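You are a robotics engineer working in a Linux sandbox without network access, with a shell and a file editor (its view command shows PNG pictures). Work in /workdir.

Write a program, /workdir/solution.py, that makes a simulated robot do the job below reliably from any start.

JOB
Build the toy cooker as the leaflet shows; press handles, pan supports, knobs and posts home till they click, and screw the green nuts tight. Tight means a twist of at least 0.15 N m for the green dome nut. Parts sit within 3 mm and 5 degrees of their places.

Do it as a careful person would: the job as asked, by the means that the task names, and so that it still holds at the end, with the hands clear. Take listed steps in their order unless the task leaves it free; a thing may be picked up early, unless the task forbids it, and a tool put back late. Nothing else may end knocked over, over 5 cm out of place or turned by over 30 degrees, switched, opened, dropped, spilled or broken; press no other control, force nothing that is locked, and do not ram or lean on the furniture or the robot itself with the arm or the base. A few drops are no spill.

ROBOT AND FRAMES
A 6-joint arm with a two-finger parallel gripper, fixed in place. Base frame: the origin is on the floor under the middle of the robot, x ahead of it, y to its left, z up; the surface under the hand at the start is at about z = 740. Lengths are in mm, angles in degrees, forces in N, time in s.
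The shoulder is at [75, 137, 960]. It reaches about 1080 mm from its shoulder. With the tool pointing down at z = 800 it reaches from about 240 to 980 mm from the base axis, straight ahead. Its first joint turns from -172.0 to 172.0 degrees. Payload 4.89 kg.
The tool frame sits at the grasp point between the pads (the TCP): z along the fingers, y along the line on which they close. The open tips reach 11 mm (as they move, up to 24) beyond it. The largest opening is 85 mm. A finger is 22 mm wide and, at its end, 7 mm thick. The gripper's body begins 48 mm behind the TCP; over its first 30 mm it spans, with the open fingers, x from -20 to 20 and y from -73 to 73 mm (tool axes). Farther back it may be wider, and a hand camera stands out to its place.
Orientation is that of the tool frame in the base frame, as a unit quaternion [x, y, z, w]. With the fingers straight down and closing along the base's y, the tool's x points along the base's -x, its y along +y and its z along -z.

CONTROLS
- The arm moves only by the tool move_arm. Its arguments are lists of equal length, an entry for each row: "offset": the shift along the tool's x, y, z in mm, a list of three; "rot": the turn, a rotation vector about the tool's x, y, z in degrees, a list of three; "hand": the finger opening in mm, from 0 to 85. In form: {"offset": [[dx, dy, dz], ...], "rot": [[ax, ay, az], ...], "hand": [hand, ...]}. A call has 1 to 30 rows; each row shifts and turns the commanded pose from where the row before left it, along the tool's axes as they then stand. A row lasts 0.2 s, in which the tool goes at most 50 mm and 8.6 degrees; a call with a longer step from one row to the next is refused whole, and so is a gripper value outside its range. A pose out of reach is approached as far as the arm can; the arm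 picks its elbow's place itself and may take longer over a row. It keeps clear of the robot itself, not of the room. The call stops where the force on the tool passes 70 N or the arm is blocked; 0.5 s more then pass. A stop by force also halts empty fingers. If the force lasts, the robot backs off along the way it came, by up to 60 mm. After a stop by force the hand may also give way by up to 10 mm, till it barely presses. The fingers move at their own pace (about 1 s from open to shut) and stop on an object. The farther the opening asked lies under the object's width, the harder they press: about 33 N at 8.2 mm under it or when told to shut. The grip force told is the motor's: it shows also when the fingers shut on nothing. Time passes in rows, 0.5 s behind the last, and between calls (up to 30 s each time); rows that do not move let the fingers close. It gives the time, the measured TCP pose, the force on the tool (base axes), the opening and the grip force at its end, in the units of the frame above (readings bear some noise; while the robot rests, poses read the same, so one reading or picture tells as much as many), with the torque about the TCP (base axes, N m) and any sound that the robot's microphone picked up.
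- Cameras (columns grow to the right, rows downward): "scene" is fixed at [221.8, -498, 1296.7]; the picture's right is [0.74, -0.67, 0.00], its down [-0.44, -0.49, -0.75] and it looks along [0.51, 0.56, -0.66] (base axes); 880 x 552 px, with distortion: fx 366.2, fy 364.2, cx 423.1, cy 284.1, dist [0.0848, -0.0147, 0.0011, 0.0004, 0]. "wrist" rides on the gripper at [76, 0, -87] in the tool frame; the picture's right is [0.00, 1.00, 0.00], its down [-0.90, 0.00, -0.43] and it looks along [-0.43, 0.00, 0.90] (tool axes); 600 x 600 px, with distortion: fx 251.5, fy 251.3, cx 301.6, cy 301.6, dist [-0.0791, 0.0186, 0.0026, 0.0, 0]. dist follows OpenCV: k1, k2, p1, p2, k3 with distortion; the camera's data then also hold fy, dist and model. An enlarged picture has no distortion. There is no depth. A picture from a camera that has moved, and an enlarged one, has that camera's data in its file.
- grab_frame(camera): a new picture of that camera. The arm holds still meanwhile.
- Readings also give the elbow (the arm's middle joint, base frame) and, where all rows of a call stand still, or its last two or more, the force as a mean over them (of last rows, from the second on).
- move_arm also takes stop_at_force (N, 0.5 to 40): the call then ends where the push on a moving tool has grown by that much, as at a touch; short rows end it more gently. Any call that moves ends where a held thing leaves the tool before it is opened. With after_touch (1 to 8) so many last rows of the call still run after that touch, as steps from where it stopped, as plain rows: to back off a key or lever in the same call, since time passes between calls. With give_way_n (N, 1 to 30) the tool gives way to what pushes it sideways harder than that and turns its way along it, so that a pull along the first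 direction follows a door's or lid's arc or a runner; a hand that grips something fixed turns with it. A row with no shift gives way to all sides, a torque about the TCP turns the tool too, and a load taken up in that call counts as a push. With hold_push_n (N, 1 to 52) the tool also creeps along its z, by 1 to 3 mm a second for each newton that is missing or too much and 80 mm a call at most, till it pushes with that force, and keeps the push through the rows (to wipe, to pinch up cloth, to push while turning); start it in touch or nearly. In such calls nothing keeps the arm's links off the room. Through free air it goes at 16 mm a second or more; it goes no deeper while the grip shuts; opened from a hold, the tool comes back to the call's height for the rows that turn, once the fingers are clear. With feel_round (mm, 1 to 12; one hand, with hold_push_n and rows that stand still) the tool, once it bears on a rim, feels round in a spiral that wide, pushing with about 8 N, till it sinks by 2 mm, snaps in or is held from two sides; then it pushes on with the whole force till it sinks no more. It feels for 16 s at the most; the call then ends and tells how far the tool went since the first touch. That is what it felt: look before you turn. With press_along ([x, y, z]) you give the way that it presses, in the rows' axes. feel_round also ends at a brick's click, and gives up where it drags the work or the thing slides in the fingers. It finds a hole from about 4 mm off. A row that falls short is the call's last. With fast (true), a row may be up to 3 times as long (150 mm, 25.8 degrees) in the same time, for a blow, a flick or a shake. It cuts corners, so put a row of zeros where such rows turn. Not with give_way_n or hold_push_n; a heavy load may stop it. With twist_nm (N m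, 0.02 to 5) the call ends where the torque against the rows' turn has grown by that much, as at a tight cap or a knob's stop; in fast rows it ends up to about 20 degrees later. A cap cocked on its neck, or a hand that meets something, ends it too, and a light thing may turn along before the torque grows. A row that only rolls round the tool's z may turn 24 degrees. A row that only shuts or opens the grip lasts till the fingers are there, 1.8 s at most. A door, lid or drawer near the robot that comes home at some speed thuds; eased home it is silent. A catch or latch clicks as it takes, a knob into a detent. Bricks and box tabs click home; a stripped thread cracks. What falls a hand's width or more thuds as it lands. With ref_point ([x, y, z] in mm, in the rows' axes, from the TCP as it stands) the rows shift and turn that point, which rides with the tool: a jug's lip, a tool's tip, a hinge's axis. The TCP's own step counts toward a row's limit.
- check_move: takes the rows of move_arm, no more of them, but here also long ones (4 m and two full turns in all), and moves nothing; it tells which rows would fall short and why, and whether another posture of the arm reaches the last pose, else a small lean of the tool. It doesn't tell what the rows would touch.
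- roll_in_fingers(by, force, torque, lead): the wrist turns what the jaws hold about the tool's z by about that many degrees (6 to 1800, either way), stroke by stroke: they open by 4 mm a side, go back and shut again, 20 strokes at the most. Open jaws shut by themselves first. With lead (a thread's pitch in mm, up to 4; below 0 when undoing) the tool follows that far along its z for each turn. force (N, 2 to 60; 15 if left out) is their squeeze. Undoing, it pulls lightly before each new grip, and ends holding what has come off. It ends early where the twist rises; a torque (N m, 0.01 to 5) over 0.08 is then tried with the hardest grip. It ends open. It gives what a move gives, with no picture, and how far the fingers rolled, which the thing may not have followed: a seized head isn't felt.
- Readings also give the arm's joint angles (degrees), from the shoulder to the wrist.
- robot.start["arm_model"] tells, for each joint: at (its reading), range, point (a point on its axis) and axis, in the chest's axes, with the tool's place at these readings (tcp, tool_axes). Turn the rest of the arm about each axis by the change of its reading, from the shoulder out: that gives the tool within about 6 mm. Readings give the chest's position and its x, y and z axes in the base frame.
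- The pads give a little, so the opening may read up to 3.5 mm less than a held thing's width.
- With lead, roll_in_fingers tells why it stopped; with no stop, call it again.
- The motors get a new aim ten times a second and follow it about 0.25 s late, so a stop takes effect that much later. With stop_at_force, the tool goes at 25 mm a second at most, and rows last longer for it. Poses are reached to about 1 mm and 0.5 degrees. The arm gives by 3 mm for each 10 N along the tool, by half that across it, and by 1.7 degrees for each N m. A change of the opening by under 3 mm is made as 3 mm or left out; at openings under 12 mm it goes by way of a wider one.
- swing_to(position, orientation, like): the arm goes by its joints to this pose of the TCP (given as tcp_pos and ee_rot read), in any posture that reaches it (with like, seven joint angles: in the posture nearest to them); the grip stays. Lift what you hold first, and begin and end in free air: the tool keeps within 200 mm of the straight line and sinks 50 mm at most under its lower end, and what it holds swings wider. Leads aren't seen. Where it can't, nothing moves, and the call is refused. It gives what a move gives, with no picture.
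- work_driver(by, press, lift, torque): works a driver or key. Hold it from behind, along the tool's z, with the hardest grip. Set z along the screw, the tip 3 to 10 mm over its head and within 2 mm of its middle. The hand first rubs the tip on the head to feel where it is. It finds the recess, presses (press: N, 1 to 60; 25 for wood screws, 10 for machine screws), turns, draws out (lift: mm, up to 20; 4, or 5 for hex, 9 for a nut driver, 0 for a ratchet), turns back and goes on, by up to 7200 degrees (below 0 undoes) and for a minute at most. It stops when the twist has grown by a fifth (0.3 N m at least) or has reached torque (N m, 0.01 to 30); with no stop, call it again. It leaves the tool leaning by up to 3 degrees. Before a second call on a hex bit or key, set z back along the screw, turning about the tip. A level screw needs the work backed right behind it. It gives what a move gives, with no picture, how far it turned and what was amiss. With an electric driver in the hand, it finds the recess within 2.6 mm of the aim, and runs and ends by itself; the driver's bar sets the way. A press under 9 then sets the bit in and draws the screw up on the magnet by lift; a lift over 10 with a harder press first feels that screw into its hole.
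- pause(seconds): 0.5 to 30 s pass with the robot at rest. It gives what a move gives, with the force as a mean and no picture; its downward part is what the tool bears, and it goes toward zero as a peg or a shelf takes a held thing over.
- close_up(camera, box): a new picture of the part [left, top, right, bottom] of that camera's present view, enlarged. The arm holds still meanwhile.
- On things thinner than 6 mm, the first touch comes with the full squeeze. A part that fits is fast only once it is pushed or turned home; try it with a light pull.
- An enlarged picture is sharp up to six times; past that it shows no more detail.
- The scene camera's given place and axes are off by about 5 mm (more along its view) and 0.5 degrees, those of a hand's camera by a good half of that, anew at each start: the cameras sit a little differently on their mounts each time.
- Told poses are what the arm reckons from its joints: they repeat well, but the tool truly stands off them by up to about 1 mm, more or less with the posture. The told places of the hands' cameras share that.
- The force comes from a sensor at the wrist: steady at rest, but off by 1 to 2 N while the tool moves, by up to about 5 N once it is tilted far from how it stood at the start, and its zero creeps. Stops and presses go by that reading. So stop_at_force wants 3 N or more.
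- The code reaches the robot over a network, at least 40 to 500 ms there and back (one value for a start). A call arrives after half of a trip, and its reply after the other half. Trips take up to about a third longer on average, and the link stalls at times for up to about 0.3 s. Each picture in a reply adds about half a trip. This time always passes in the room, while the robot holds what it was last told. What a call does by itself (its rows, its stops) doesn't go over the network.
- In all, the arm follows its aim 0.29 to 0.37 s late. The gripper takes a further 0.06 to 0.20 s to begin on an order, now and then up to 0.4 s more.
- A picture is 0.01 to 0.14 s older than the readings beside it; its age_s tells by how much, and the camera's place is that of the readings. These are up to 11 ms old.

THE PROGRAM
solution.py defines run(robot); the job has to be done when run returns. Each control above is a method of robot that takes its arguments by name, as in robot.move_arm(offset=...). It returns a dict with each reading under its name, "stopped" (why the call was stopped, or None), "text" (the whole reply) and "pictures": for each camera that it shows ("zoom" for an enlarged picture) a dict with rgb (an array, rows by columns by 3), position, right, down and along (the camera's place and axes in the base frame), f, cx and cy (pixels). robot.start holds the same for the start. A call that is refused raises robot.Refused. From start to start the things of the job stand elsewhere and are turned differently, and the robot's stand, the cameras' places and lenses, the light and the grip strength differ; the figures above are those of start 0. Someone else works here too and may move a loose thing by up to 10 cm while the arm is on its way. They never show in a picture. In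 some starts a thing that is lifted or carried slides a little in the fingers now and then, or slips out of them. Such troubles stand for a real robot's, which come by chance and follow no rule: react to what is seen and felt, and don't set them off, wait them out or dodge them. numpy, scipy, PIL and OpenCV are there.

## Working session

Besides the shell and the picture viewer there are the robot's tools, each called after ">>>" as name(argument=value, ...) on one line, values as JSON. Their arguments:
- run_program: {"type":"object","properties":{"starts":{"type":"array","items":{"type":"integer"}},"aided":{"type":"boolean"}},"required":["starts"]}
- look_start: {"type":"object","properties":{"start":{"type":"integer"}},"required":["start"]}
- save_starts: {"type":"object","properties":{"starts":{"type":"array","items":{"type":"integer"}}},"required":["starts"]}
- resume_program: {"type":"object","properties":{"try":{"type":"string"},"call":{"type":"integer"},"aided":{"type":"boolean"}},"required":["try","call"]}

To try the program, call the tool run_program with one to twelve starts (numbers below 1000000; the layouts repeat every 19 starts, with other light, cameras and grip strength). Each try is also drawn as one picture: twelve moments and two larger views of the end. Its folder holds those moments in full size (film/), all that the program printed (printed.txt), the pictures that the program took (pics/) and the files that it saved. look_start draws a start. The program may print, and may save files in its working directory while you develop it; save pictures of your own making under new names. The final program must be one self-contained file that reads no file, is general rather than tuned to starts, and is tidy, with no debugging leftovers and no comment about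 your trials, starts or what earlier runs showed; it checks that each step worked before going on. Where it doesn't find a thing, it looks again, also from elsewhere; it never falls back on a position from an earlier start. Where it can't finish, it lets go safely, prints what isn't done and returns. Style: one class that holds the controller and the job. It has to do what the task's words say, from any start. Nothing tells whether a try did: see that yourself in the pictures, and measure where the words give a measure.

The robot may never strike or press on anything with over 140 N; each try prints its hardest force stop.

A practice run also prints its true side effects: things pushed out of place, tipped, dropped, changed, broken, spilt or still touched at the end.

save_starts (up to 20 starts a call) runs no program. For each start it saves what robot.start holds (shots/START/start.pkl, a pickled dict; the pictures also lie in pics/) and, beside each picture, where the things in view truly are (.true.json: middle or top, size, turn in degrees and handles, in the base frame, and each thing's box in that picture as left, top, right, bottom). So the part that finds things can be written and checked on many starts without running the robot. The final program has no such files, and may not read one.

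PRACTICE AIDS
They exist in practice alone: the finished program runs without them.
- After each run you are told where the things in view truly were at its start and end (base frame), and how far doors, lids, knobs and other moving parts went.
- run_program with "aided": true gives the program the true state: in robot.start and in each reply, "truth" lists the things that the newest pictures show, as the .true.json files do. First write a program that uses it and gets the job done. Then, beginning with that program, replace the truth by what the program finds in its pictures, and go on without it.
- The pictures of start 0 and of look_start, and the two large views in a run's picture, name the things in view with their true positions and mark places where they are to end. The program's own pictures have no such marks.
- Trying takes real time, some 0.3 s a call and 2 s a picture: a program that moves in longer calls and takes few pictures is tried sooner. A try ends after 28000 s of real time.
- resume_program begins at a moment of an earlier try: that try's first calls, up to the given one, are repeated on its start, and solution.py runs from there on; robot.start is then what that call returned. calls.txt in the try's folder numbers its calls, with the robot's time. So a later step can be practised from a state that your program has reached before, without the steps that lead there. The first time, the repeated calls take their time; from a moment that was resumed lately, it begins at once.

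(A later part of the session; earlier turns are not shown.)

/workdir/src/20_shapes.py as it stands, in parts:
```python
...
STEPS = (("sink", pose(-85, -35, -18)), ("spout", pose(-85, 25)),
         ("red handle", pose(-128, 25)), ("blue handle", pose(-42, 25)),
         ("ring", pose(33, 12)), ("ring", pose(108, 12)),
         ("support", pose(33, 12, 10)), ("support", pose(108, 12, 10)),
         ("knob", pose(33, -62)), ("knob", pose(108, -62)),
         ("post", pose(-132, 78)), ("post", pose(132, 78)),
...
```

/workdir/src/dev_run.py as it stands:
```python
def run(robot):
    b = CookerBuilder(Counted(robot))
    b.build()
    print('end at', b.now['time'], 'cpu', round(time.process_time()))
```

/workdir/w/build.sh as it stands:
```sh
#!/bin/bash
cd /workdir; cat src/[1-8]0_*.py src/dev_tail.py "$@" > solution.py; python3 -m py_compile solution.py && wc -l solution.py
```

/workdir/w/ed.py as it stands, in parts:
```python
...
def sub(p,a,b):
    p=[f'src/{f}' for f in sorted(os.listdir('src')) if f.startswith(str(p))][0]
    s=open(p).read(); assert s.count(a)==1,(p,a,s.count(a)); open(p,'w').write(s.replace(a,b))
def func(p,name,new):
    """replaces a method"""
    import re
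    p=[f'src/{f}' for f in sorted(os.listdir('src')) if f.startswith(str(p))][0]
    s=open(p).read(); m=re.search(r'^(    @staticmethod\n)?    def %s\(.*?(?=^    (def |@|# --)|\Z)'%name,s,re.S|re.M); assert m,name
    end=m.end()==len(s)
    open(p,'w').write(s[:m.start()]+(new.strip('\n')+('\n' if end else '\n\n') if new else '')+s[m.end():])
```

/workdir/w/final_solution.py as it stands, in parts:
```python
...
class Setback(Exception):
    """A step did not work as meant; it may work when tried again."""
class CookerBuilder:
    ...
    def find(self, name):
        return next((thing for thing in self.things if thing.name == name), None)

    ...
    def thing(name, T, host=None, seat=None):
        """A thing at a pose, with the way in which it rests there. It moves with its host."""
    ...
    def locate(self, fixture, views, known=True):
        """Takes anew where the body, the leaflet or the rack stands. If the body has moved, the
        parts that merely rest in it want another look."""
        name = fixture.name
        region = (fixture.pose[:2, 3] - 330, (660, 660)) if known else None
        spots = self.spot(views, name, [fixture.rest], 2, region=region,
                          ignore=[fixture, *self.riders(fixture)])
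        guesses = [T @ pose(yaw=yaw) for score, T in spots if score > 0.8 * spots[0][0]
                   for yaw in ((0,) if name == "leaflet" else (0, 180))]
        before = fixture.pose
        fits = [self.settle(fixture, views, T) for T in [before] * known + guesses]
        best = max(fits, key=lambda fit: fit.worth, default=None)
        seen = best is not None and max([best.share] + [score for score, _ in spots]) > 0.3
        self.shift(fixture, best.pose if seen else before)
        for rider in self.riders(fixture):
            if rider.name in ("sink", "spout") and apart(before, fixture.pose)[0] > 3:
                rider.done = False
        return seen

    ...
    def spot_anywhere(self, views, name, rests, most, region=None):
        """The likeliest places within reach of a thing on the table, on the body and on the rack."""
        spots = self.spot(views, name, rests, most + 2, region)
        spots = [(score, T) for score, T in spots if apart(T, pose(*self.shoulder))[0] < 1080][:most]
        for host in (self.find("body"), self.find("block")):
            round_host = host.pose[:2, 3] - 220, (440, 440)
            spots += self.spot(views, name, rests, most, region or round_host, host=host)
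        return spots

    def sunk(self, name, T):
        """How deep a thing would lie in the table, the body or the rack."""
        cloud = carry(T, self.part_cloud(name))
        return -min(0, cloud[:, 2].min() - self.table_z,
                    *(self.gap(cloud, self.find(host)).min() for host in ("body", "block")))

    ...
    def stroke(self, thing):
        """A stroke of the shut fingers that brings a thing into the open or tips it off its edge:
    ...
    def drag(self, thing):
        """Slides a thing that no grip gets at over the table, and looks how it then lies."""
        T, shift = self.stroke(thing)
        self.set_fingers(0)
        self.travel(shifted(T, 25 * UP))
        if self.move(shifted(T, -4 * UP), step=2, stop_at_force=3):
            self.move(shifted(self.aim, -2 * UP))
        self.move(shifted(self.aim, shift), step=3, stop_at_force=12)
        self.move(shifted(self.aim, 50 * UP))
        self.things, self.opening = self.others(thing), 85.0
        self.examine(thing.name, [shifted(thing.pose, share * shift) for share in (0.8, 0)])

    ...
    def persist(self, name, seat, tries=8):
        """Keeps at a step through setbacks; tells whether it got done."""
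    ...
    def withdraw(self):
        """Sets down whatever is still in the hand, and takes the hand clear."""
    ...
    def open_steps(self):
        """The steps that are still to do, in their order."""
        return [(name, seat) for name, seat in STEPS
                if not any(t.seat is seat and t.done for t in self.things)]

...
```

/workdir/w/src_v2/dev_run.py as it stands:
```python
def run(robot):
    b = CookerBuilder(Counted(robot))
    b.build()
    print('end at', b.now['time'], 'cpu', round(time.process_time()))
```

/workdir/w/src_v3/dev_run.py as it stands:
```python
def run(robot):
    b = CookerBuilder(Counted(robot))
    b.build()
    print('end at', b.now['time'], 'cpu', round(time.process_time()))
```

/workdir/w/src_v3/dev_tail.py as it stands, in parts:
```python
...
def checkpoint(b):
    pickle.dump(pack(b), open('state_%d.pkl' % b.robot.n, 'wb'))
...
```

```bash
cd /workdir && cat src/40_vision.py | sed -n 150,302p; cat src/60_plan.py
```

```text
            layer = 0 if solid.paint == KINDS[name].paint else 1 if solid.paint in ("hole", "any") else 2
            hull = cv2.convexHull(np.round((corners + half) * 8).astype(np.int32))
            cv2.fillConvexPoly(layers[layer], hull, 1, shift=3)
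        own, holes, other = layers > 0
        outside = ndimage.distance_transform_edt(~(own | other)) * step
        minus = holes | ((outside > band / 3) & (outside <= band))
        plus = own & ~holes
        if name == "leaflet":
            ahead = np.moveaxis(np.indices(own.shape)[::-1], 0, 2) - half
            minus &= ahead @ T[:2, 0] * step < 20
        return (plus / plus.sum() - minus / minus.sum()).astype(np.float32)

    def spot(self, views, name, rests, most, region=None, ignore=(), host=None):
        """The likeliest places of a kind of thing that lies in one of these ways, on the table or
        on a host: (score, pose) pairs."""
        what = KINDS[name]
        deck = KINDS[host.name].shape[0].corners if host else None
        level = carry(host.pose, deck)[:, 2].max() - self.table_z if host else 0.0
        corner, size = region or self.table_region()
        step = 4.0 if what.span > 200 else 2.0
        top = carry(rests[0].pose, what.corners)[:, 2].max()
        z = self.table_z + level + {"body": 60, "leaflet": 0, "sink": 26}.get(name, 0.65 * top)
        paint = "busy" if what.paint == "steel" and host is self.find("body") else what.paint
        chart = self.plan_view(views, paint, z, corner, size, step,
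                               self.maskers(paint, self.table_z + level + 4, ignore))
        rows, columns = np.indices(chart.shape)
        spots = np.dstack([corner[0] + columns * step, corner[1] + rows * step, 0 * rows])
        chart *= self.on_table(spots, -40 if name in ("body", "leaflet") else 8)
        if host:
            border = -8 if paint in ("busy", "wood") else 25
            local = carry(inverse(host.pose), spots)[..., :2]
            chart *= np.all(abs(local) < deck.max(0)[:2] + border, axis=-1)
        options = []
        for rest in rests:
            turn = what.turn if abs(rest.pose[2, 2]) > 0.9 else 360
            yaws = np.arange(0, turn or 1, 3 if what.span > 200 else 7.5)
            if name == "leaflet":
                yaws = yaw_of(self.table.pose) + np.arange(-30, 31, 2)
            options += [pose(yaw=yaw) @ rest.pose for yaw in yaws]
        best, choice = np.full(chart.shape, -1, np.float32), np.zeros(chart.shape, int)
        for i, T in enumerate(options):
            score = cv2.filter2D(chart, -1, self.template(name, T, step), borderType=cv2.BORDER_CONSTANT)
            choice[score > best] = i
            best = np.maximum(best, score)
        best = cv2.GaussianBlur(best, (0, 0), 1.0)
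        found = []
        while len(found) < most and best.max() > 0.15:
            row, column = np.unravel_index(best.argmax(), best.shape)
            place = pose(*spots[row, column, :2], self.table_z + level)
            found.append((float(best[row, column]), place @ options[choice[row, column]]))
            cv2.circle(best, (int(column), int(row)), int(max(0.6 * what.span, 25) / step), -1, -1)
        return found

    # ------------------------------------------------- fitting outlines, to a fraction of a mm

    def outline(self, view, shape, T, cover, ignore):
        """Points on the visible outline of a shape: where they are on it, their pixels, the
        outward normals there and the numbers of their paints."""
        eye, to_camera = self.camera(view)[:3, 3], inverse(self.camera(view)) @ T
        height = carry(inverse(T), eye)[2]
        shape = [s for s in shape if s.mark * (height - s.corners[:, 2].mean()) >= 0]
        pixels = [self.project(view, carry(T, s.corners)).astype(np.float32) for s in shape]
        hulls = [cv2.convexHull(p, returnPoints=False)[:, 0] for p in pixels]
        sides = []
        for p, hull in zip(pixels, hulls):
            edge = p[np.roll(hull, -1)] - p[hull]
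            length = np.linalg.norm(edge, axis=1) + 1e-6
            sides.append((p[hull], length, edge[:, ::-1] * [1, -1] / length[:, None]))
        found = [np.zeros((0, 8))]
        for k, (solid, hull, (_, length, normals)) in enumerate(zip(shape, hulls, sides)):
            along = np.r_[0, np.cumsum(length)]
            at = np.linspace(0, along[-1], int(np.clip(along[-1] / 4, 8, 500)), endpoint=False) + 0.3
            i = np.clip(np.searchsorted(along, at) - 1, 0, len(hull) - 1)
            t = np.clip((at - along[i]) / length[i], 0, 1)[:, None]
            a, b = solid.corners[hull[i]], solid.corners[np.roll(hull, -1)[i]]
            depth = [np.maximum(carry(to_camera, c)[:, 2:], 5) for c in (a, b)]
            points = a + (b - a) * t * depth[0] / (t * depth[0] + (1 - t) * depth[1])
            uv = self.project(view, carry(T, points))
            keep = np.all((uv > 5) & (uv < np.array(cover.shape[::-1]) - 6), axis=1)
            keep[keep] = ~cover[uv[keep, 1].astype(int), uv[keep, 0].astype(int)]
            for m, (corners, _, out) in enumerate(sides):
                if m != k and not solid.mark and not shape[m].mark:
                    beyond = (uv @ out.T - (corners * out).sum(1)).max(1)
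                    keep &= beyond > (0.5 if m < k else -0.5)
            paint = np.full(len(uv), list(PAINTS).index(solid.paint))
            found.append(np.c_[points, uv, normals[i], paint][keep])
        found = np.concatenate(found)
        found = found[~self.hidden(eye, carry(T, found[:, :3]), ignore)]
        return found[:, :3], found[:, 3:5], found[:, 5:7], found[:, 7].astype(int)

    @staticmethod
    def edges(view, uv, normals, paints, reach):
        """How far along each normal the nearest fitting edge lies, and whether there is one.
        Where a thing is seen against its own colour, any sharp edge fits."""
        s, row = np.arange(-reach - 3, reach + 3.01, 0.5), np.arange(len(uv))
        xy = (uv[:, None] + normals[:, None] * s[None, :, None]).astype(np.float32)
        rgb, tint = (cv2.remap(image, xy, None, cv2.INTER_LINEAR, borderMode=cv2.BORDER_REPLICATE)
                     for image in (view.rgb, view.tint))
        slope = np.linalg.norm(ndimage.gaussian_filter1d(rgb, 1.5, axis=1, order=1), axis=2)
        colour = np.einsum("psc,pkc->psk", tint, CHANGES[paints])
        drop = -9 * ndimage.gaussian_filter1d(colour, 3, axis=1, order=1).min(2)
        alike = np.array([bears(*tint[:, -1].T) for bears, _ in PAINTS.values()])[paints, row]
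        drop = np.where(alike[:, None] & (slope > 1.2), np.maximum(drop, 0.3), drop)
        strength = slope * np.clip(drop, 0, 0.6)
        peaks = (strength >= np.roll(strength, 1, 1)) & (strength >= np.roll(strength, -1, 1))
        k = np.argmax(strength * peaks * np.exp(-(s / reach) ** 2) * (abs(s) <= reach), axis=1)
        k = np.clip(k, 1, len(s) - 2)
        a, b, c = strength[row, k - 1], strength[row, k], strength[row, k + 1]
        offset = s[k] + np.clip(0.25 * (a - c) / np.minimum(a - 2 * b + c, -1e-6), -0.5, 0.5)
        return offset, (abs(s[k]) <= reach) & (drop[row, k] > 0.15) & (slope[row, k] > 0.7)

    def fit(self, views, name, T, spread, reaches, ignore=(), axes=None):
        """Moves a thing till its outline lies on the pictures' edges. spread tells how far it may
        be off along and about the axes (0: not at all), reaches how far to look for edges. Gives
        the pose, the share of the outline that was found (in the level direction where it is
        least), found less missed points as worth, and both together as merit."""
        frame = shifted(np.eye(4), carry(T, KINDS[name].middle)) if axes is None else axes
        free = np.flatnonzero(spread)
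        stiffness = np.r_[np.asarray(spread, float)[free], 0.15] ** -2
        local, v = inverse(frame) @ T, np.zeros(6)
        covers = [self.cover(view, load=axes is None) for view in views]
        for reach in np.repeat(reaches, 2):
            T = frame @ twist(v) @ local
            nudged = [frame @ twist(v + 0.01 * np.eye(6)[i]) @ local for i in free]
            rows = [np.zeros((0, len(free) + 4))]
            for view, cover in zip(views, covers):
                points, uv, normals, paints = self.outline(view, KINDS[name].shape, T, cover, ignore)
                if len(points):
                    scale = view.K[0, 0] / np.median(carry(inverse(self.camera(view)) @ T, points)[:, 2])
                    pixels = np.clip(reach * scale, 2, 80)
                    offset, good = self.edges(view, uv, normals, paints, pixels)
                    slopes = [((self.project(view, carry(S, points)) - uv) * normals).sum(1) / 0.01
                              for S in nudged]
                    rows.append(np.column_stack([good, offset, np.full(len(uv), pixels), *slopes,
                                                 np.full(len(uv), scale)]))
            data = np.concatenate(rows)
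            good, offset, pixels, J = data[:, 0] > 0, data[:, 1], data[:, 2], data[:, 3:]
            if good.sum() < 12:
                count = len(good)
                return SimpleNamespace(pose=T, share=0.0, worth=-count, merit=-count, points=count)
            change = np.zeros(len(stiffness))
            for _ in range(6):
                weight = 0.05 * good / (1 + ((offset - J @ change) / np.maximum(pixels / 4, 0.7)) ** 2) ** 2
                change = np.linalg.solve((J.T * weight) @ J + np.diag(stiffness),
                                         (J.T * weight) @ offset - np.r_[v[free], 0] * stiffness)
            v[free] += change[:-1]
        found = good & (abs(offset - J @ change) < 0.7 * pixels)
        sway = J[:, :2] / J[:, -1:]
        shares = np.linalg.eigvals(np.linalg.solve(sway.T @ sway + 0.3 * np.eye(2),
                                                   sway[found].T @ sway[found]))
        share, worth = float(shares.real.min()), int(2 * found.sum() - len(found))
        return SimpleNamespace(pose=frame @ twist(v) @ local, share=share, worth=worth,
                               merit=worth + share * len(found), points=len(found))

    # --------------------------------------------------------------------------------- planning

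    def lookout(self, thing, T):
        """The pose back from a grip at which the finger tips are clear over the thing."""
        top = carry(thing.pose, self.part_cloud(thing.name))[:, 2].max()
        return T @ pose(z=-max(55, (top + 40 - T[2, 3]) / max(-T[2, 2], 0.4)))

    def room_along(self, poses, opening, ignore=()):
        """The least room that the hand has at these poses."""
        room = np.inf
        for T in poses:
            if room > 0:
                room = min(room, self.clearance(T, opening, ignore, close=True))
        return room

    def room_to_take(self, thing, hold, ignore=()):
        """The room for the hand on its way to a grip and as it lifts the thing."""
        T = self.footing(thing) @ hold.approach
        way = T, self.lookout(thing, T), shifted(T, 30 * UP)
        room = self.room_along(way, hold.ajar, [thing, *ignore])
        if room > 0 and hold.skew:
            own = self.gap(carry(T, self.hand_cloud(hold.ajar)), thing).min()
            room = room if own > 3 else min(room, own)
        return room

    def best_seat(self, name, seat, load, ajar, ignore=()):
        """Of the turns that give the same seat, the one with most room for the hand, which
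        bears the part at the pose load; and that room."""
        what, body = KINDS[name], self.find("body")
        best, best_room, best_score = None, -np.inf, -np.inf
        for yaw in range(0, 360, what.turn or 15):
            place = seat @ pose(yaw=yaw)
            T = body.pose @ place @ inverse(load)
            room = self.room_along((T, shifted(T, (what.entry + 25) * UP), T @ pose(z=-28)), ajar, ignore)
            if room > 0:
                score = min(room, 15) - abs(self.joints_for(T)[5]) / 60
                if score > best_score:
                    best, best_room, best_score = place, room, score
        return best, best_room

    def seat_grips(self, thing, rest, seat, need, dearest):
        """The grips with which a part, when it rests so, can be brought to its seat."""
        rooms, good = {}, []
        for hold in () if rest.tips else rest.holds:
            if hold.cost > dearest or hold.skew or (thing.name == "nut" and hold.lean):
                continue
            key = (hold.width, hold.lean, hold.cost if KINDS[thing.name].turn < 180 else id(hold))
            if key not in rooms:
                load = inverse(hold.pose) @ rest.pose
                rooms[key] = self.best_seat(thing.name, seat, load, hold.ajar, [thing])[1]
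            if rooms[key] >= need:
                good.append(hold)
        return good

    def best_grip(self, thing, holds, need, ignore=()):
        """Of these grips, the plainest and roomiest that the thing's place allows, or None."""
        best, best_score = None, -np.inf
        for hold in sorted(holds, key=lambda h: h.cost):
            if 13 - hold.cost <= best_score:
                break
            room = self.room_to_take(thing, hold, ignore)
            if room >= need:
                T = self.footing(thing) @ hold.approach
                tried = sum(np.linalg.norm((T - S)[:3, 3]) + 60 * np.linalg.norm((T - S)[:3, 2])
                            + 60 * np.linalg.norm(np.cross(T[:3, 1], S[:3, 1])) < 20 for S in self.blocked)
                score = (min(room, 24) / 4 + 0.7 * min(room, 10) - hold.cost
                         - abs(self.joints_for(T)[5]) / 200 - 20 * tried)
                if score > best_score:
                    best, best_score = hold, score
        return best

    def layby(self, thing, hold, serving):
        """A pose on the free table into which a grip can lay a thing, and in which it can be taken
        in one of the grips that serving gives for its new rest."""
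        name, load = thing.name, inverse(hold.pose) @ thing.rest.pose
        turned = hold.pose @ pose(pitch=-hold.turn) @ load
        corners = carry(turned, KINDS[name].corners)
        stance = shifted(turned, -np.r_[corners[:, :2].mean(0), corners[:, 2].min()])
        holds = serving(self.thing(name, stance).rest)
        x, y = np.meshgrid(np.arange(350, 900, 25.0), np.arange(-700, 700, 25.0))
        spots = np.c_[x.ravel(), y.ravel(), np.full(x.size, self.table_z + 5)]
        reach = np.linalg.norm((spots - self.shoulder)[:, :2], axis=1)
        spots = spots[self.on_table(spots, 70) & (reach > 420) & (reach < 830)]
        worth = (self.distance(spots, [thing]).clip(max=70)
                 - np.linalg.norm(spots - thing.pose[:3, 3], axis=1) / 30)
        yaws = yaw_of(self.footing(thing)) + hold.skew + np.array(sorted(range(-180, 180, 20), key=abs))
        topples = abs(hold.turn) > 90
        for _ in range(16 if holds else 0):
            spot = spots[worth.argmax()]
            worth[np.linalg.norm(spots - spot, axis=1) < 70] = -np.inf
            for yaw in yaws:
                T = pose(*spot[:2], self.table_z, yaw) @ stance
                cloud, tool = carry(T, self.part_cloud(name)), T @ inverse(load)
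                if (self.on_table(cloud, 30 + 50 * topples).all()
                        and self.distance(cloud, [thing]).min() > 20 + 25 * topples
                        and self.room_along((tool, tool @ pose(z=-60), shifted(tool, 30 * UP)),
                                            hold.ajar, [thing]) > 10
                        and (topples or self.best_grip(self.thing(name, T), holds, 12, [thing]))):
                    return T
        return None

    def plan(self, thing, seat):
        """A grip for a part, and where to lay it down first if no grip serves both its place
        and its seat; None if there is no way."""
        name, rest = thing.name, thing.rest
        standing = name in ("post", "panel") and rest is KINDS[name].rests[0]
        for need, dearest, tight in ((5.0, 5, False), (3.0, 25, False), (3.0, 25, True)):
            def serving(rest):
                return rest.tips or self.seat_grips(thing, rest, seat, need / 2, dearest)

            ways = [cramped([*rest.holds, *rest.spares])] if tight else [serving(rest), rest.holds]
            for holds in ways[:not tight] if standing else ways:
                hold = self.best_grip(thing, holds, need)
                if hold and holds is ways[0] and not (tight or rest.tips):
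                    return SimpleNamespace(thing=thing, hold=hold, layby=None)
                layby = self.layby(thing, hold, serving) if hold else None
                if layby is not None:
                    return SimpleNamespace(thing=thing, hold=hold, layby=layby)
        return None

    def stroke(self, thing):
        """A stroke of the shut fingers that brings a thing into the open or tips it off its edge:
        where it begins, behind the thing or else on its top, and its shift."""
        what, ignore = KINDS[thing.name], [thing, thing.host]
        cloud = carry(thing.pose, np.r_[self.cloud(what.shape, 4), what.corners])
        middle, tight, strokes = cloud.mean(0), min(self.distance(cloud, ignore).min(), 0) - 3, []
        for way in lathe([(1, 0)], sides=72):
            rooms = [self.distance(cloud + far * way, ignore).min() for far in (12, 30, 55)]
            if min(rooms) < tight or not self.on_table(middle + 55 * way, 30):
                continue
            worth = (min(rooms[2], 40) + 20 * abs(way @ thing.pose[:3, 2])
                     - np.linalg.norm(middle + 55 * way - self.table.pose[:3, 3]) / 10)
            for aside in (0, -4, 4, -8, 8, -12, 12, -16, 16):
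                origin = middle + aside * np.cross(UP, way)
                lane = cloud[abs((cloud - origin) @ np.cross(UP, way)) < 9]
                if len(lane):
                    along, top = (lane - origin) @ way, lane[:, 2].max()
                    for ahead, z, bonus in ((along.min() - 16, max(top - 8, cloud[:, 2].min() + 6.5), 25),
                                            (along[lane[:, 2] > top - 1.5].max(), top, 0)):
                        tips = np.r_[(origin + ahead * way)[:2], z + finger_tip(0)]
                        strokes.append((worth + bonus - abs(aside), tips, (45 + bonus) * way))
        for _, tips, shift in sorted(strokes, key=lambda stroke: -stroke[0])[:400]:
            heading, ways = np.degrees(np.arctan2(shift[1], shift[0])), (0 * UP, shift, shift / 2, 40 * UP)
            poses = [pose(*tips, heading + yaw) @ DOWN for yaw in range(0, 360, 45)]
            rooms = [self.room_along([shifted(T, way) for way in ways], 0, ignore) for T in poses]
            if max(rooms) > 2:
                return poses[np.argmax(np.minimum(rooms, 20))], shift
        raise Setback(f"no way to get at the {thing.name}")
```

```bash
cd /workdir && cat w/t_seek.py; cat w/ed.py; grep -n '"rail"' src/*.py | head -20; sed -n 1,149p src/40_vision.py | grep -n "def maskers" -A22
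```

```text
# python3 w/t_seek.py run:name ... : the spots of the first search after each loss of that thing
__name__='x'; exec(open('w/rec.py').read()); __name__='__main__'
import re,os
b=make(0); CookerBuilder.debug=lambda s,*a: None
for a in sys.argv[1:]:
  pat,sel=a.split(':')
  for run in sorted(glob.glob(f'runs/{pat}')):
    L=open(run+'/log.txt').read().split('\n'); armed=None
    for i,l in enumerate(L):
        m=re.match(r'\[(\d+) \d+\] DROPPED (?:carry|late) (.*?) \[',l)
        if m: armed=m.group(2)
        m=re.match(r'\[(\d+) \d+\] seek (.*?) \[',l)
        if m and m.group(2)==armed and (sel=='all' or armed.split()[-1] in sel.split(',')):
            n=int(m.group(1)); name=armed; armed=None
            st=max(int(f.split('_')[-1][:-4]) for f in glob.glob(run+'/state_*.pkl') if int(f.split('_')[-1][:-4])<n)
            unpack(b,pickle.load(open(f'{run}/state_{st}.pkl','rb'))); mt=b.mount
            fs=sorted((f for f in glob.glob(run+'/pics/*wrist.png')),key=lambda f:int(os.path.basename(f).split('_')[0]))
            at=b.robot; vs=[]
            calls=[int(x.split()[1]) for x in open(run+'/replies.txt') if x.startswith('-- ') and ('grab_frame' in x or 'close_up' in x)]
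            allp=sorted((f for f in glob.glob(run+'/pics/*.png') if 'scene' not in f and not os.path.basename(f).startswith('000')),key=lambda f:int(os.path.basename(f).split('_')[0]))
            k=sum(c<=n for c in calls); assert len(allp)==len(calls),(len(allp),len(calls))
            for f in allp[k-6:k]: b.mounts=[mt]*20; vs.append(asview(b,f))
            sp=sorted(b.spot_anywhere(vs,name,KINDS[name].rests[::-1],3),key=lambda p:-p[0])
            found=next((x for x in L[i:] if f'found {name}' in x),'')
            fp=re.search(r'\[([-\d. ]+)\] rest',found); fp=fp and np.array(fp.group(1).split(),float)
            print(run[5:],n,name,[(round(s,2),T[:3,3].round().astype(int).tolist()) for s,T in sp[:4]],'| was',fp is not None and fp.round().astype(int).tolist(),flush=True)
import os; os.chdir('/workdir')
def sub(p,a,b):
    p=[f'src/{f}' for f in sorted(os.listdir('src')) if f.startswith(str(p))][0]
    s=open(p).read(); assert s.count(a)==1,(p,a,s.count(a)); open(p,'w').write(s.replace(a,b))
def func(p,name,new):
    """replaces a method"""
    import re
    p=[f'src/{f}' for f in sorted(os.listdir('src')) if f.startswith(str(p))][0]
    s=open(p).read(); m=re.search(r'^(    @staticmethod\n)?    def %s\(.*?(?=^    (def |@|# --)|\Z)'%name,s,re.S|re.M); assert m,name
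    end=m.end()==len(s)
    open(p,'w').write(s[:m.start()]+(new.strip('\n')+('\n' if end else '\n\n') if new else '')+s[m.end():])
src/20_shapes.py:199:    "rail": kind(solids("blue", slab(300, 34, 0, 10)) + through(3.6, 10, -132) + through(3.6, 10, 132),
src/20_shapes.py:247:         ("panel", pose(0, 78)), ("rail", pose(0, 78, 90)),
src/20_shapes.py:250:LOOSE = ("rail", "ring", "sink", "support", "spout", "knob", "red handle", "blue handle", "nut")
src/dev_drop.py:36:            if name in ("post", "panel", "rail"): break
src/dev_drop.py:40:DROP = {"panel": 0, "post": 0.4, "rail": 0.8, "sink": 0.9, "spout": 0.9, "knob": 0.7}; LAST = 10
96:    def maskers(self, paint, z, ignore=()):
97-        """The known solids that may hide something at the level z, or be taken for its paint."""
98-        alike = ("white", "steel") if paint in ("white", "steel") else (paint,)
99-        return [(t.pose, [s for s in bulk(t.name) if s.paint in alike or t.name == "panel"
100-                          or carry(t.pose, s.corners)[:, 2].max() > z]) for t in self.others(*ignore)]
101-
102-    def hidden(self, eye, points, ignore=()):
103-        """Which of the points the known things hide from an eye."""
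104-        ray = eye - points
105-        sources = points + 2.5 * ray / np.linalg.norm(ray, axis=1, keepdims=True)
106-        hidden = np.zeros(len(points), bool)
107-        for thing in self.others(*ignore):
108-            heights = carry(inverse(thing.pose), np.r_[[eye], sources]) @ self.FACES.T
109-            faces = self.faces(thing.name) + 1
110-            faces = faces[~(heights.min(0) > faces).any(1)]
111-            rise = (heights[0] - heights[1:])[:, None] + 1e-9
112-            t = (faces - heights[1:, None]) / rise
113-            enter = np.where(rise < 0, t, 0).max(2, initial=0)
114-            hidden |= (enter < np.where(rise > 0, t, 1).min(2, initial=1)).any(1)
115-        return hidden
116-
117-    @staticmethod
118-    def painted(view, paint):
```

```bash
cd /workdir && ls; ls -d runs/* tries/* 2>/dev/null | tail -30; cat src/dev_tail.py
```

```text
__pycache__
pics
runs
shots
solution.py
src
start0
w
runs/028_start94
runs/028_start95
runs/028_start96
runs/028_start97
runs/028_start98
runs/028_start99
runs/029_start101
runs/029_start102
runs/029_start103
runs/029_start104
runs/029_start105
runs/029_start106
runs/029_start107
runs/029_start108
runs/029_start109
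runs/029_start110
runs/029_start111
runs/029_start112
runs/030_start113
runs/030_start114
runs/030_start115
runs/030_start116
runs/030_start117
runs/030_start118
runs/030_start119
runs/030_start120
runs/030_start121
runs/030_start122
runs/031_start102
runs/032_start102


import pickle, time, base64, zlib
np.set_printoptions(precision=2, suppress=True, linewidth=200)
LOG = open('log.txt', 'w')
def _debug(self, *a):
    print('[%d %.0f]' % (self.robot.n, self.now.get('time', 0)), *a, file=LOG, flush=True)
class Counted:
    def __init__(s, robot, n=0):
        s._r = robot; s.n = n; s.start = robot.start; s.Refused = robot.Refused; s.truth = {}
        s.note(robot.start)
    def note(s, r):
        for t in r.get('truth', []) or []: s.truth[(t['name'], tuple(t['centre']))] = t
    def __getattr__(s, name):
        f = getattr(s._r, name)
        def g(**k):
            s.n += 1
            r = f(**k); s.note(r)
            print('--', s.n, name, {a: (b if a not in ('offset', 'rot', 'hand') else (len(b) if a != 'hand' else b[-1]) if a != 'offset' else np.sum(b, 0).round(1).tolist()) for a, b in k.items()}, '\n', r['text'], file=TXT, flush=True)
            return r
        return g
TXT = open('replies.txt', 'w')
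CookerBuilder.debug = _debug
def _status(self, word, T):
    self.debug(word, "off", untwist(inverse(T) @ self.tool() @ self.held.pose), "F", self.now["wrist_force"], "M", self.now["wrist_torque"],
               "w", self.now["grip_width"], "clicks", self.clicks, (self.now["stopped"] or "")[:30])
CookerBuilder.status = _status
def pack(b):
    def one(t):
        return t and dict(name=t.name, pose=t.pose, rest=[r is t.rest for r in KINDS[t.name].rests].index(True), host=t.host and t.host.name,
                    seat=None if t.seat is None else [s is t.seat for _, s in STEPS].index(True), done=t.done, examined=t.examined)
    d = {k: v for k, v in b.__dict__.items() if k not in ('robot', 'now', 'clouds', 'lens', 'things', 'lost', 'held', 'mounts', 'rng')}
    d.update(things=[one(t) for t in b.things], lost=one(b.lost), mounts=[b.mount] * 20,
             held=b.held and dict(b.held.__dict__, origin=one(b.held.origin)))
    return d
def unpack(b, d):
    b.blocked = []; b.__dict__.update(d); b.things = []
    def one(t):
        return t and SimpleNamespace(**dict(t, done=t.get('done', t['seat'] is not None), rest=KINDS[t['name']].rests[t['rest']], host=t['host'] and b.find(t['host']), seat=None if t['seat'] is None else STEPS[t['seat']][1]))
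    for t in d['things']: b.things.append(one(t))
    b.lost = one(d['lost']); b.held = d['held'] and SimpleNamespace(**dict(d['held'], origin=one(d['held']['origin'])))
def checkpoint(b):
    pickle.dump(pack(b), open('state_%d.pkl' % b.robot.n, 'wb'))
CookerBuilder.checkpoint = checkpoint
REC = open('rec.pkl', 'wb')
def _record(self, tag, views, name, before, after):
    pickle.dump(dict(tag=tag, call=self.robot.n, name=name, before=before, after=after, state=pack(self),
                     views=[dict(told=v.told, K=v.K, opening=v.opening) for v in views]), REC); REC.flush()
CookerBuilder.record = _record
```

```bash
cd /workdir && cp -r src w/src_v4 && cat > w/_e.py <<'EOF'
exec(open('/workdir/w/ed.py').read())
sub(50, '''        """The likeliest places within reach of a thing on the table, on the body and on the rack."""''',
        '''        """The likeliest places within reach of a thing on the table, the body, the rack and the rail."""''')
sub(50, '''        for host in (self.find("body"), self.find("block")):
            round_host =''', '''        for host in filter(None, map(self.find, ("body", "block", "rail"))):
            round_host =''')
sub(70, '''        T, shift = self.stroke(thing)
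''', '''        if self.sunk(thing.name, thing.pose) > 8:
            raise Setback(f"the {thing.name} stands in a hole where no grip gets at it")
        T, shift = self.stroke(thing)
''')
func(80, 'build', '''
    def work(self):
        """Does the open steps in their order, and again any that come undone."""
        for _ in range(2 * len(STEPS)):
            self.debug("=====", len(STEPS) - len(self.open_steps()), *[name for name, _ in self.open_steps()[:1]])
            if not (self.open_steps() and self.persist(*self.open_steps()[0])):
                break
            self.checkpoint()

    def build(self):
        """Builds the cooker, and looks at the end whether the parts that nothing holds still sit."""
        self.work()
        if not self.open_steps():
            for name in UNFASTENED:
                self.find(name).done = False
            self.work()
        self.withdraw()
        if self.open_steps():
            print("Not done:", ", ".join(name for name, _ in self.open_steps()))
''')
sub(50, '''rider.name in ("sink", "spout") and''', '''rider.name in UNFASTENED and''')
EOF
python3 w/_e.py; sed -n 165,291p src/20_shapes.py
```

```text
        rests.append(lying(pose(z=height, roll=180), rests[0].holds,
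                           tipping(width, radius - 2, ANY_YAW)))
    return rests


def kind(shape, paint, turn, rests=(lying(np.eye(4)),), entry=0.0, clicks=False, count=1, flip=0.0):
    """turn: the smallest turn that leaves it looking the same (0 if round); entry: how far over
    its seat it first meets it; flip: its height, if it is the same upside down."""
    corners = np.concatenate([s.corners for s in shape])
    twins = [pose(yaw=yaw) for yaw in range(0, 360, turn or 2)]
    twins += [T @ pose(z=flip, roll=180) for T in twins if flip]
    return SimpleNamespace(shape=shape, paint=paint, turn=turn, rests=rests, entry=entry,
                           clicks=clicks, count=count, twins=np.array(twins), corners=corners,
                           middle=(corners.min(0) + corners.max(0)) / 2, span=np.ptp(corners, axis=0).max(),
                           radius=np.linalg.norm(corners, axis=1).max() + 10)


HANDLE = lathe([(11.9, 0), (11.9, 15), (11.1, 17.2), (9, 18)])
DOME = [(12.9, 0)] + [(12.9 * np.cos(a), 12 + 13.5 * np.sin(a)) for a in np.linspace(0, 1.5, 7)]
SPOUT_GRIPS = (tipping(18.6, -5) + grips(18.6, 2, at=-16, cost=8, skews=(0, -15, 15))
               + grips(20, 2, at=-6, cost=9, skews=(-28, 28, -42, 42))
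               + grips(20, 5.5, at=-10, cost=11, skews=(-12, 12, -24, 24, -36, 36), tilts=(-12, 12)))
SUPPORT_GRIPS = (grips(30, 3, range(45, 360, 90), (0,)) + grips(57.6, 2.5, range(0, 360, 90), cost=6)
                 + grips(21.4, 7, range(45, 360, 90), (-34, 34, -40, 40), cost=12))
ARM_GRIPS = [g for yaw in range(0, 360, 90) for ahead in (-27, 27)
             for g in grips(5.6, 3, (yaw,), ahead=ahead, cost=10)]
RAIL_GRIPS = (grips(34, 2, ahead=-20)
              + [g for x in (-115, -70, 70, 115) for g in grips(34, 2, at=x, cost=abs(x) / 10)])
KINDS = {
    "body": kind(body_shape(), "white", 360, [lying(pose(z=60))]),
    "leaflet": kind(solids("white", carry(pose(pitch=-64), box(0, 297, -210, 210, 0, 0)), mark=1),
                    "white", 360),
    "block": kind(solids("wood", slab(270, 90, 0, 20))
                  + solids("hole", slab(13.8, 13.8, 20, 20, 90, -25), mark=1), "wood", 360),
    "rail": kind(solids("blue", slab(300, 34, 0, 10)) + through(3.6, 10, -132) + through(3.6, 10, 132),
                 "blue", 180, [lying(np.eye(4), RAIL_GRIPS), lying(pose(0, 5, 17, roll=90))],
                 entry=18, flip=10),
    "ring": kind(solids("red", lathe([(28, 0), (28, 9.2), (27.2, 10)])) + through(7.6, 10),
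                 "red", 0, round_rests(28, 10, False), entry=18.5, count=2, flip=10),
    "sink": kind(solids("steel", np.r_[rounded(84.6, 57.8, 8.5, 32), rounded(84.6, 57.8, 8.5, 30),
                                       rounded(74.5, 52, 8, 0)])
                 + solids("steel", rounded(84.6, 57.8, 8.5, 32), mark=1) + bore(7.2, 5, 1)
                 + solids("steel", rounded(78, 53, 8, 0.5), mark=-1), "steel", 180,
                 [lying(np.eye(4), grips(57.8, 22, skews=(0, -15, 15))),
                  lying(pose(z=32, roll=180), grips(57.8, 2), toppling(57.8, 2, (0, 180), 119))], entry=18),
    "support": kind(solids("dark", lathe([(10.7, 0), (10.7, 11.5)]), slab(57.6, 5.6, 1, 12.8),
                           slab(5.6, 57.6, 1, 12.8)) + bore(4.3, 0, -1), "dark", 90,
                    [lying(np.eye(4), SUPPORT_GRIPS, spares=ARM_GRIPS),
                     lying(pose(z=13.4, roll=180), SUPPORT_GRIPS,
                           toppling(57.6, 2, range(0, 360, 90), 112), ARM_GRIPS)],
                    entry=8.5, clicks=True, count=2),
    "spout": kind(spout_shape(), "steel", 360,
                  [lying(pose(z=10.9, pitch=-3, roll=5.5 * side) @ pose(roll=90 * (side - 1))
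                         @ pose(pitch=-90), SPOUT_GRIPS) for side in (1, -1)], entry=15),
    "knob": kind(solids("yellow", lathe([(15, 0), (15, 15.5), (12.7, 18)])) + bore(4.3, 0, -1),
                 "yellow", 0, round_rests(14.8, 18), entry=10, clicks=True, count=2),
    "red handle": kind(solids("red", HANDLE) + bore(4.3, 0, -1), "red", 0, round_rests(12, 18),
                       entry=10, clicks=True),
    "blue handle": kind(solids("blue", HANDLE) + bore(4.3, 0, -1), "blue", 0, round_rests(12, 18),
                        entry=10, clicks=True),
    "nut": kind(solids("green", lathe(DOME)) + bore(3.3, 0, -1), "green", 0, round_rests(13, 25.5, False),
                entry=8, count=2),
    "post": kind(solids("wood", slab(22, 6.6, 0, 90, y=-6.6), slab(22, 6.6, 0, 90, y=6.6),
                        slab(12, 8, 0, 90), slab(16, 12, -15, 0))
                 + solids("stud", lathe([(3, 90), (3, 108), (2, 109)])), "wood", 180,
                 [lying(np.eye(4), grips(20, 56))]
                 + [lying(pose(z=21 - width / 2, pitch=-90) @ pose(yaw=yaw),
                          tipping(width, -40) + grips(width, 3, at=-45, cost=8, skews=(0, -15, 15)))
                    for width, yaw in ((20, 0), (22, 90))], entry=15, clicks=True, count=2),
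    "panel": kind(solids("wood", slab(250, 5, 0, 88)), "wood", 180,
                  [lying(np.eye(4), grips(5, 60, ahead=-20)), lying(pose(0, 44, 2.5, roll=90))],
                  entry=90, flip=88),
}

# The leaflet's steps: each part and its seat, from the middle of the body's top (x to the
# cooker's right, y to its back).
STEPS = (("sink", pose(-85, -35, -18)), ("spout", pose(-85, 25)),
         ("red handle", pose(-128, 25)), ("blue handle", pose(-42, 25)),
         ("ring", pose(33, 12)), ("ring", pose(108, 12)),
         ("support", pose(33, 12, 10)), ("support", pose(108, 12, 10)),
         ("knob", pose(33, -62)), ("knob", pose(108, -62)),
         ("post", pose(-132, 78)), ("post", pose(132, 78)),
         ("panel", pose(0, 78)), ("rail", pose(0, 78, 90)),
         ("nut", pose(-132, 78, 100)), ("nut", pose(132, 78, 100)))
FIXTURES = ("body", "leaflet", "block")
LOOSE = ("rail", "ring", "sink", "support", "spout", "knob", "red handle", "blue handle", "nut")
RACKED = (("post", pose(-90, -25, 20, yaw=90)), ("post", pose(0, -25, 20, yaw=90)),
          ("panel", pose(0, 25, 4)))
NUDGES = ((0, 0), (-1.3, 0), (1.3, 0), (0, -1.1), (0, 1.1), (-2.6, 0), (2.6, 0), (-3.9, 0), (3.9, 0))

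# What a thing fills beyond the shape by which it is seen.
BULK = {
    "body": solids("white", slab(300, 190, -60, -18), box(-150, 150, -95, -63, -60, 0),
                   box(-150, 150, -7, 95, -60, 0), box(-150, -126.4, -95, 95, -60, 0),
                   box(-43.6, 150, -95, 95, -60, 0)) + PEGS,
    "leaflet": solids("white", np.r_[KINDS["leaflet"].corners, box(150, 150, -210, 210, 0, 0)]),
    "sink": solids("steel", slab(74, 52, 0, 5), *[slab(5, 58, 0, 32, x=x) for x in (-39.5, 39.5)],
                   *[slab(84, 4, 0, 32, y=y) for y in (-27, 27)]),
}


def bulk(name):
    """The solids that the hand has to keep clear of."""
    return BULK.get(name) or [s for s in KINDS[name].shape if not s.mark]


# Colours are taken against the table's, as log red/green, log blue/green and log brightness.
# For each paint: which pixels bear it, and the changes of colour on entering it at an edge.
# Steel that lies on the white body shows only as a busy patch.
PAINTS = {
    "table": (lambda r, b, v: (abs(r) < 0.09) & (b < 0.09) & (b > -0.16), [(0, 0, 0)]),
    "white": (lambda r, b, v: (r + b > 0.17) & (abs(r - b) < 0.2) & (v > -0.15), [(0.8, 0.8, 1.2)]),
    "steel": (lambda r, b, v: (r + b > 0.14) & (abs(r - b) < 0.25) & (v > -0.6),
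              [(3, 3, 0), (-1, 2, 0)]),
    "stud": (lambda r, b, v: (r + b > 0.14) & (abs(r - b) < 0.25), [(3, 3, 0), (-1, 2, 0)]),
    "dark": (lambda r, b, v: (r + b > 0.12) & (abs(r - b) < 0.3) & (v < -0.3),
             [(0.7, 0.7, -1.2), (-1.2, 0, -0.2)]),
    "busy": (lambda r, b, v: ndimage.morphological_gradient(v, len(v) // 100 + 1) > 0.16, [(0, 0, 0)]),
    "hole": (lambda r, b, v: v < -1.5, [(0, 0, -2.5)]),
    "any": (lambda r, b, v: np.isfinite(v), [(0, 0, -1)]),
    "wood": (lambda r, b, v: (r > 0.16) & (r < 0.55) & (b < -0.05) & (b > -0.6), [(2, -1.5, 0)]),
    "red": (lambda r, b, v: r > 0.6, [(1.2, 0, 0)]),
    "blue": (lambda r, b, v: (b > 0.3) & (r < -0.15), [(-0.9, 1.1, 0)]),
    "yellow": (lambda r, b, v: (b < -0.6) & (r > 0.08), [(0.4, -0.9, 0)]),
    "green": (lambda r, b, v: (r < -0.2) & (b < -0.17), [(-1.3, -1.3, 0)]),
}
CHANGES = np.array([(changes[0], changes[-1]) for _, changes in PAINTS.values()])
```

```bash
cd /workdir && cat > w/_e.py <<'EOF'
exec(open('/workdir/w/ed.py').read())
sub(20, '''RACKED = (("post"''', '''UNFASTENED = ("sink", "spout")
RACKED = (("post"''')
EOF
python3 w/_e.py; w/build.sh src/dev_run.py; grep -n "DROPPED\|seek\|found" runs/030_start122/log.txt | cut -c1-220 | tail -14; timeout 500 python3 w/t_seek.py '030_start122:knob'
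```

```text
2076 solution.py
181:[398 1184] DROPPED carry support [ 823.71 -233.99  875.16]
192:[413 1212] seek support [(0.53, [690.0, -185.0, 800.0]), (0.4, [824.0, -234.0, 875.0]), (0.32, [648.0, -179.0, 813.0]), (0.28, [662.0, -135.0, 800.0])]
219:[495 1391] seek support [(0.38, [825.0, -367.0, 760.0]), (0.36, [680.0, -189.0, 800.0]), (0.29, [646.0, -179.0, 814.0]), (0.2, [714.0, -193.0, 800.0])]
221:[505 1414] found support [ 823.31 -366.    774.51] rest 1 tilt 2.2 z 21.0 share 0.73 block False
224:[514 1453] DROPPED carry support [ 738.23 -465.87  916.22]
234:[529 1479] seek support [(0.57, [794.0, -438.0, 740.0]), (0.42, [664.0, -181.0, 800.0]), (0.4, [738.0, -466.0, 916.0]), (0.33, [674.0, -123.0, 800.0]), (0.3, [710.0, -185.0, 800.0])]
236:[540 1520] found support [ 793.17 -438.33  753.3 ] rest 1 tilt 1.8 z 0.0 share 0.67 None False
245:[567 1606] found support [ 686.67 -509.86  740.11] rest 0 tilt 0.3 z 0.0 share 0.94 None False
261:[607 1685] DROPPED carry knob [790.01  19.8  830.16]
270:[622 1714] seek knob [(0.4, [790.0, 20.0, 830.0])]
292:[673 1817] seek knob []
300:[687 1843] seek knob []
308:[701 1869] seek knob []
316:[715 1896] seek knob []
030_start122 622 knob [(0.81, [748, 114, 765]), (0.56, [766, 98, 765]), (0.31, [770, 124, 765])] | was False
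```

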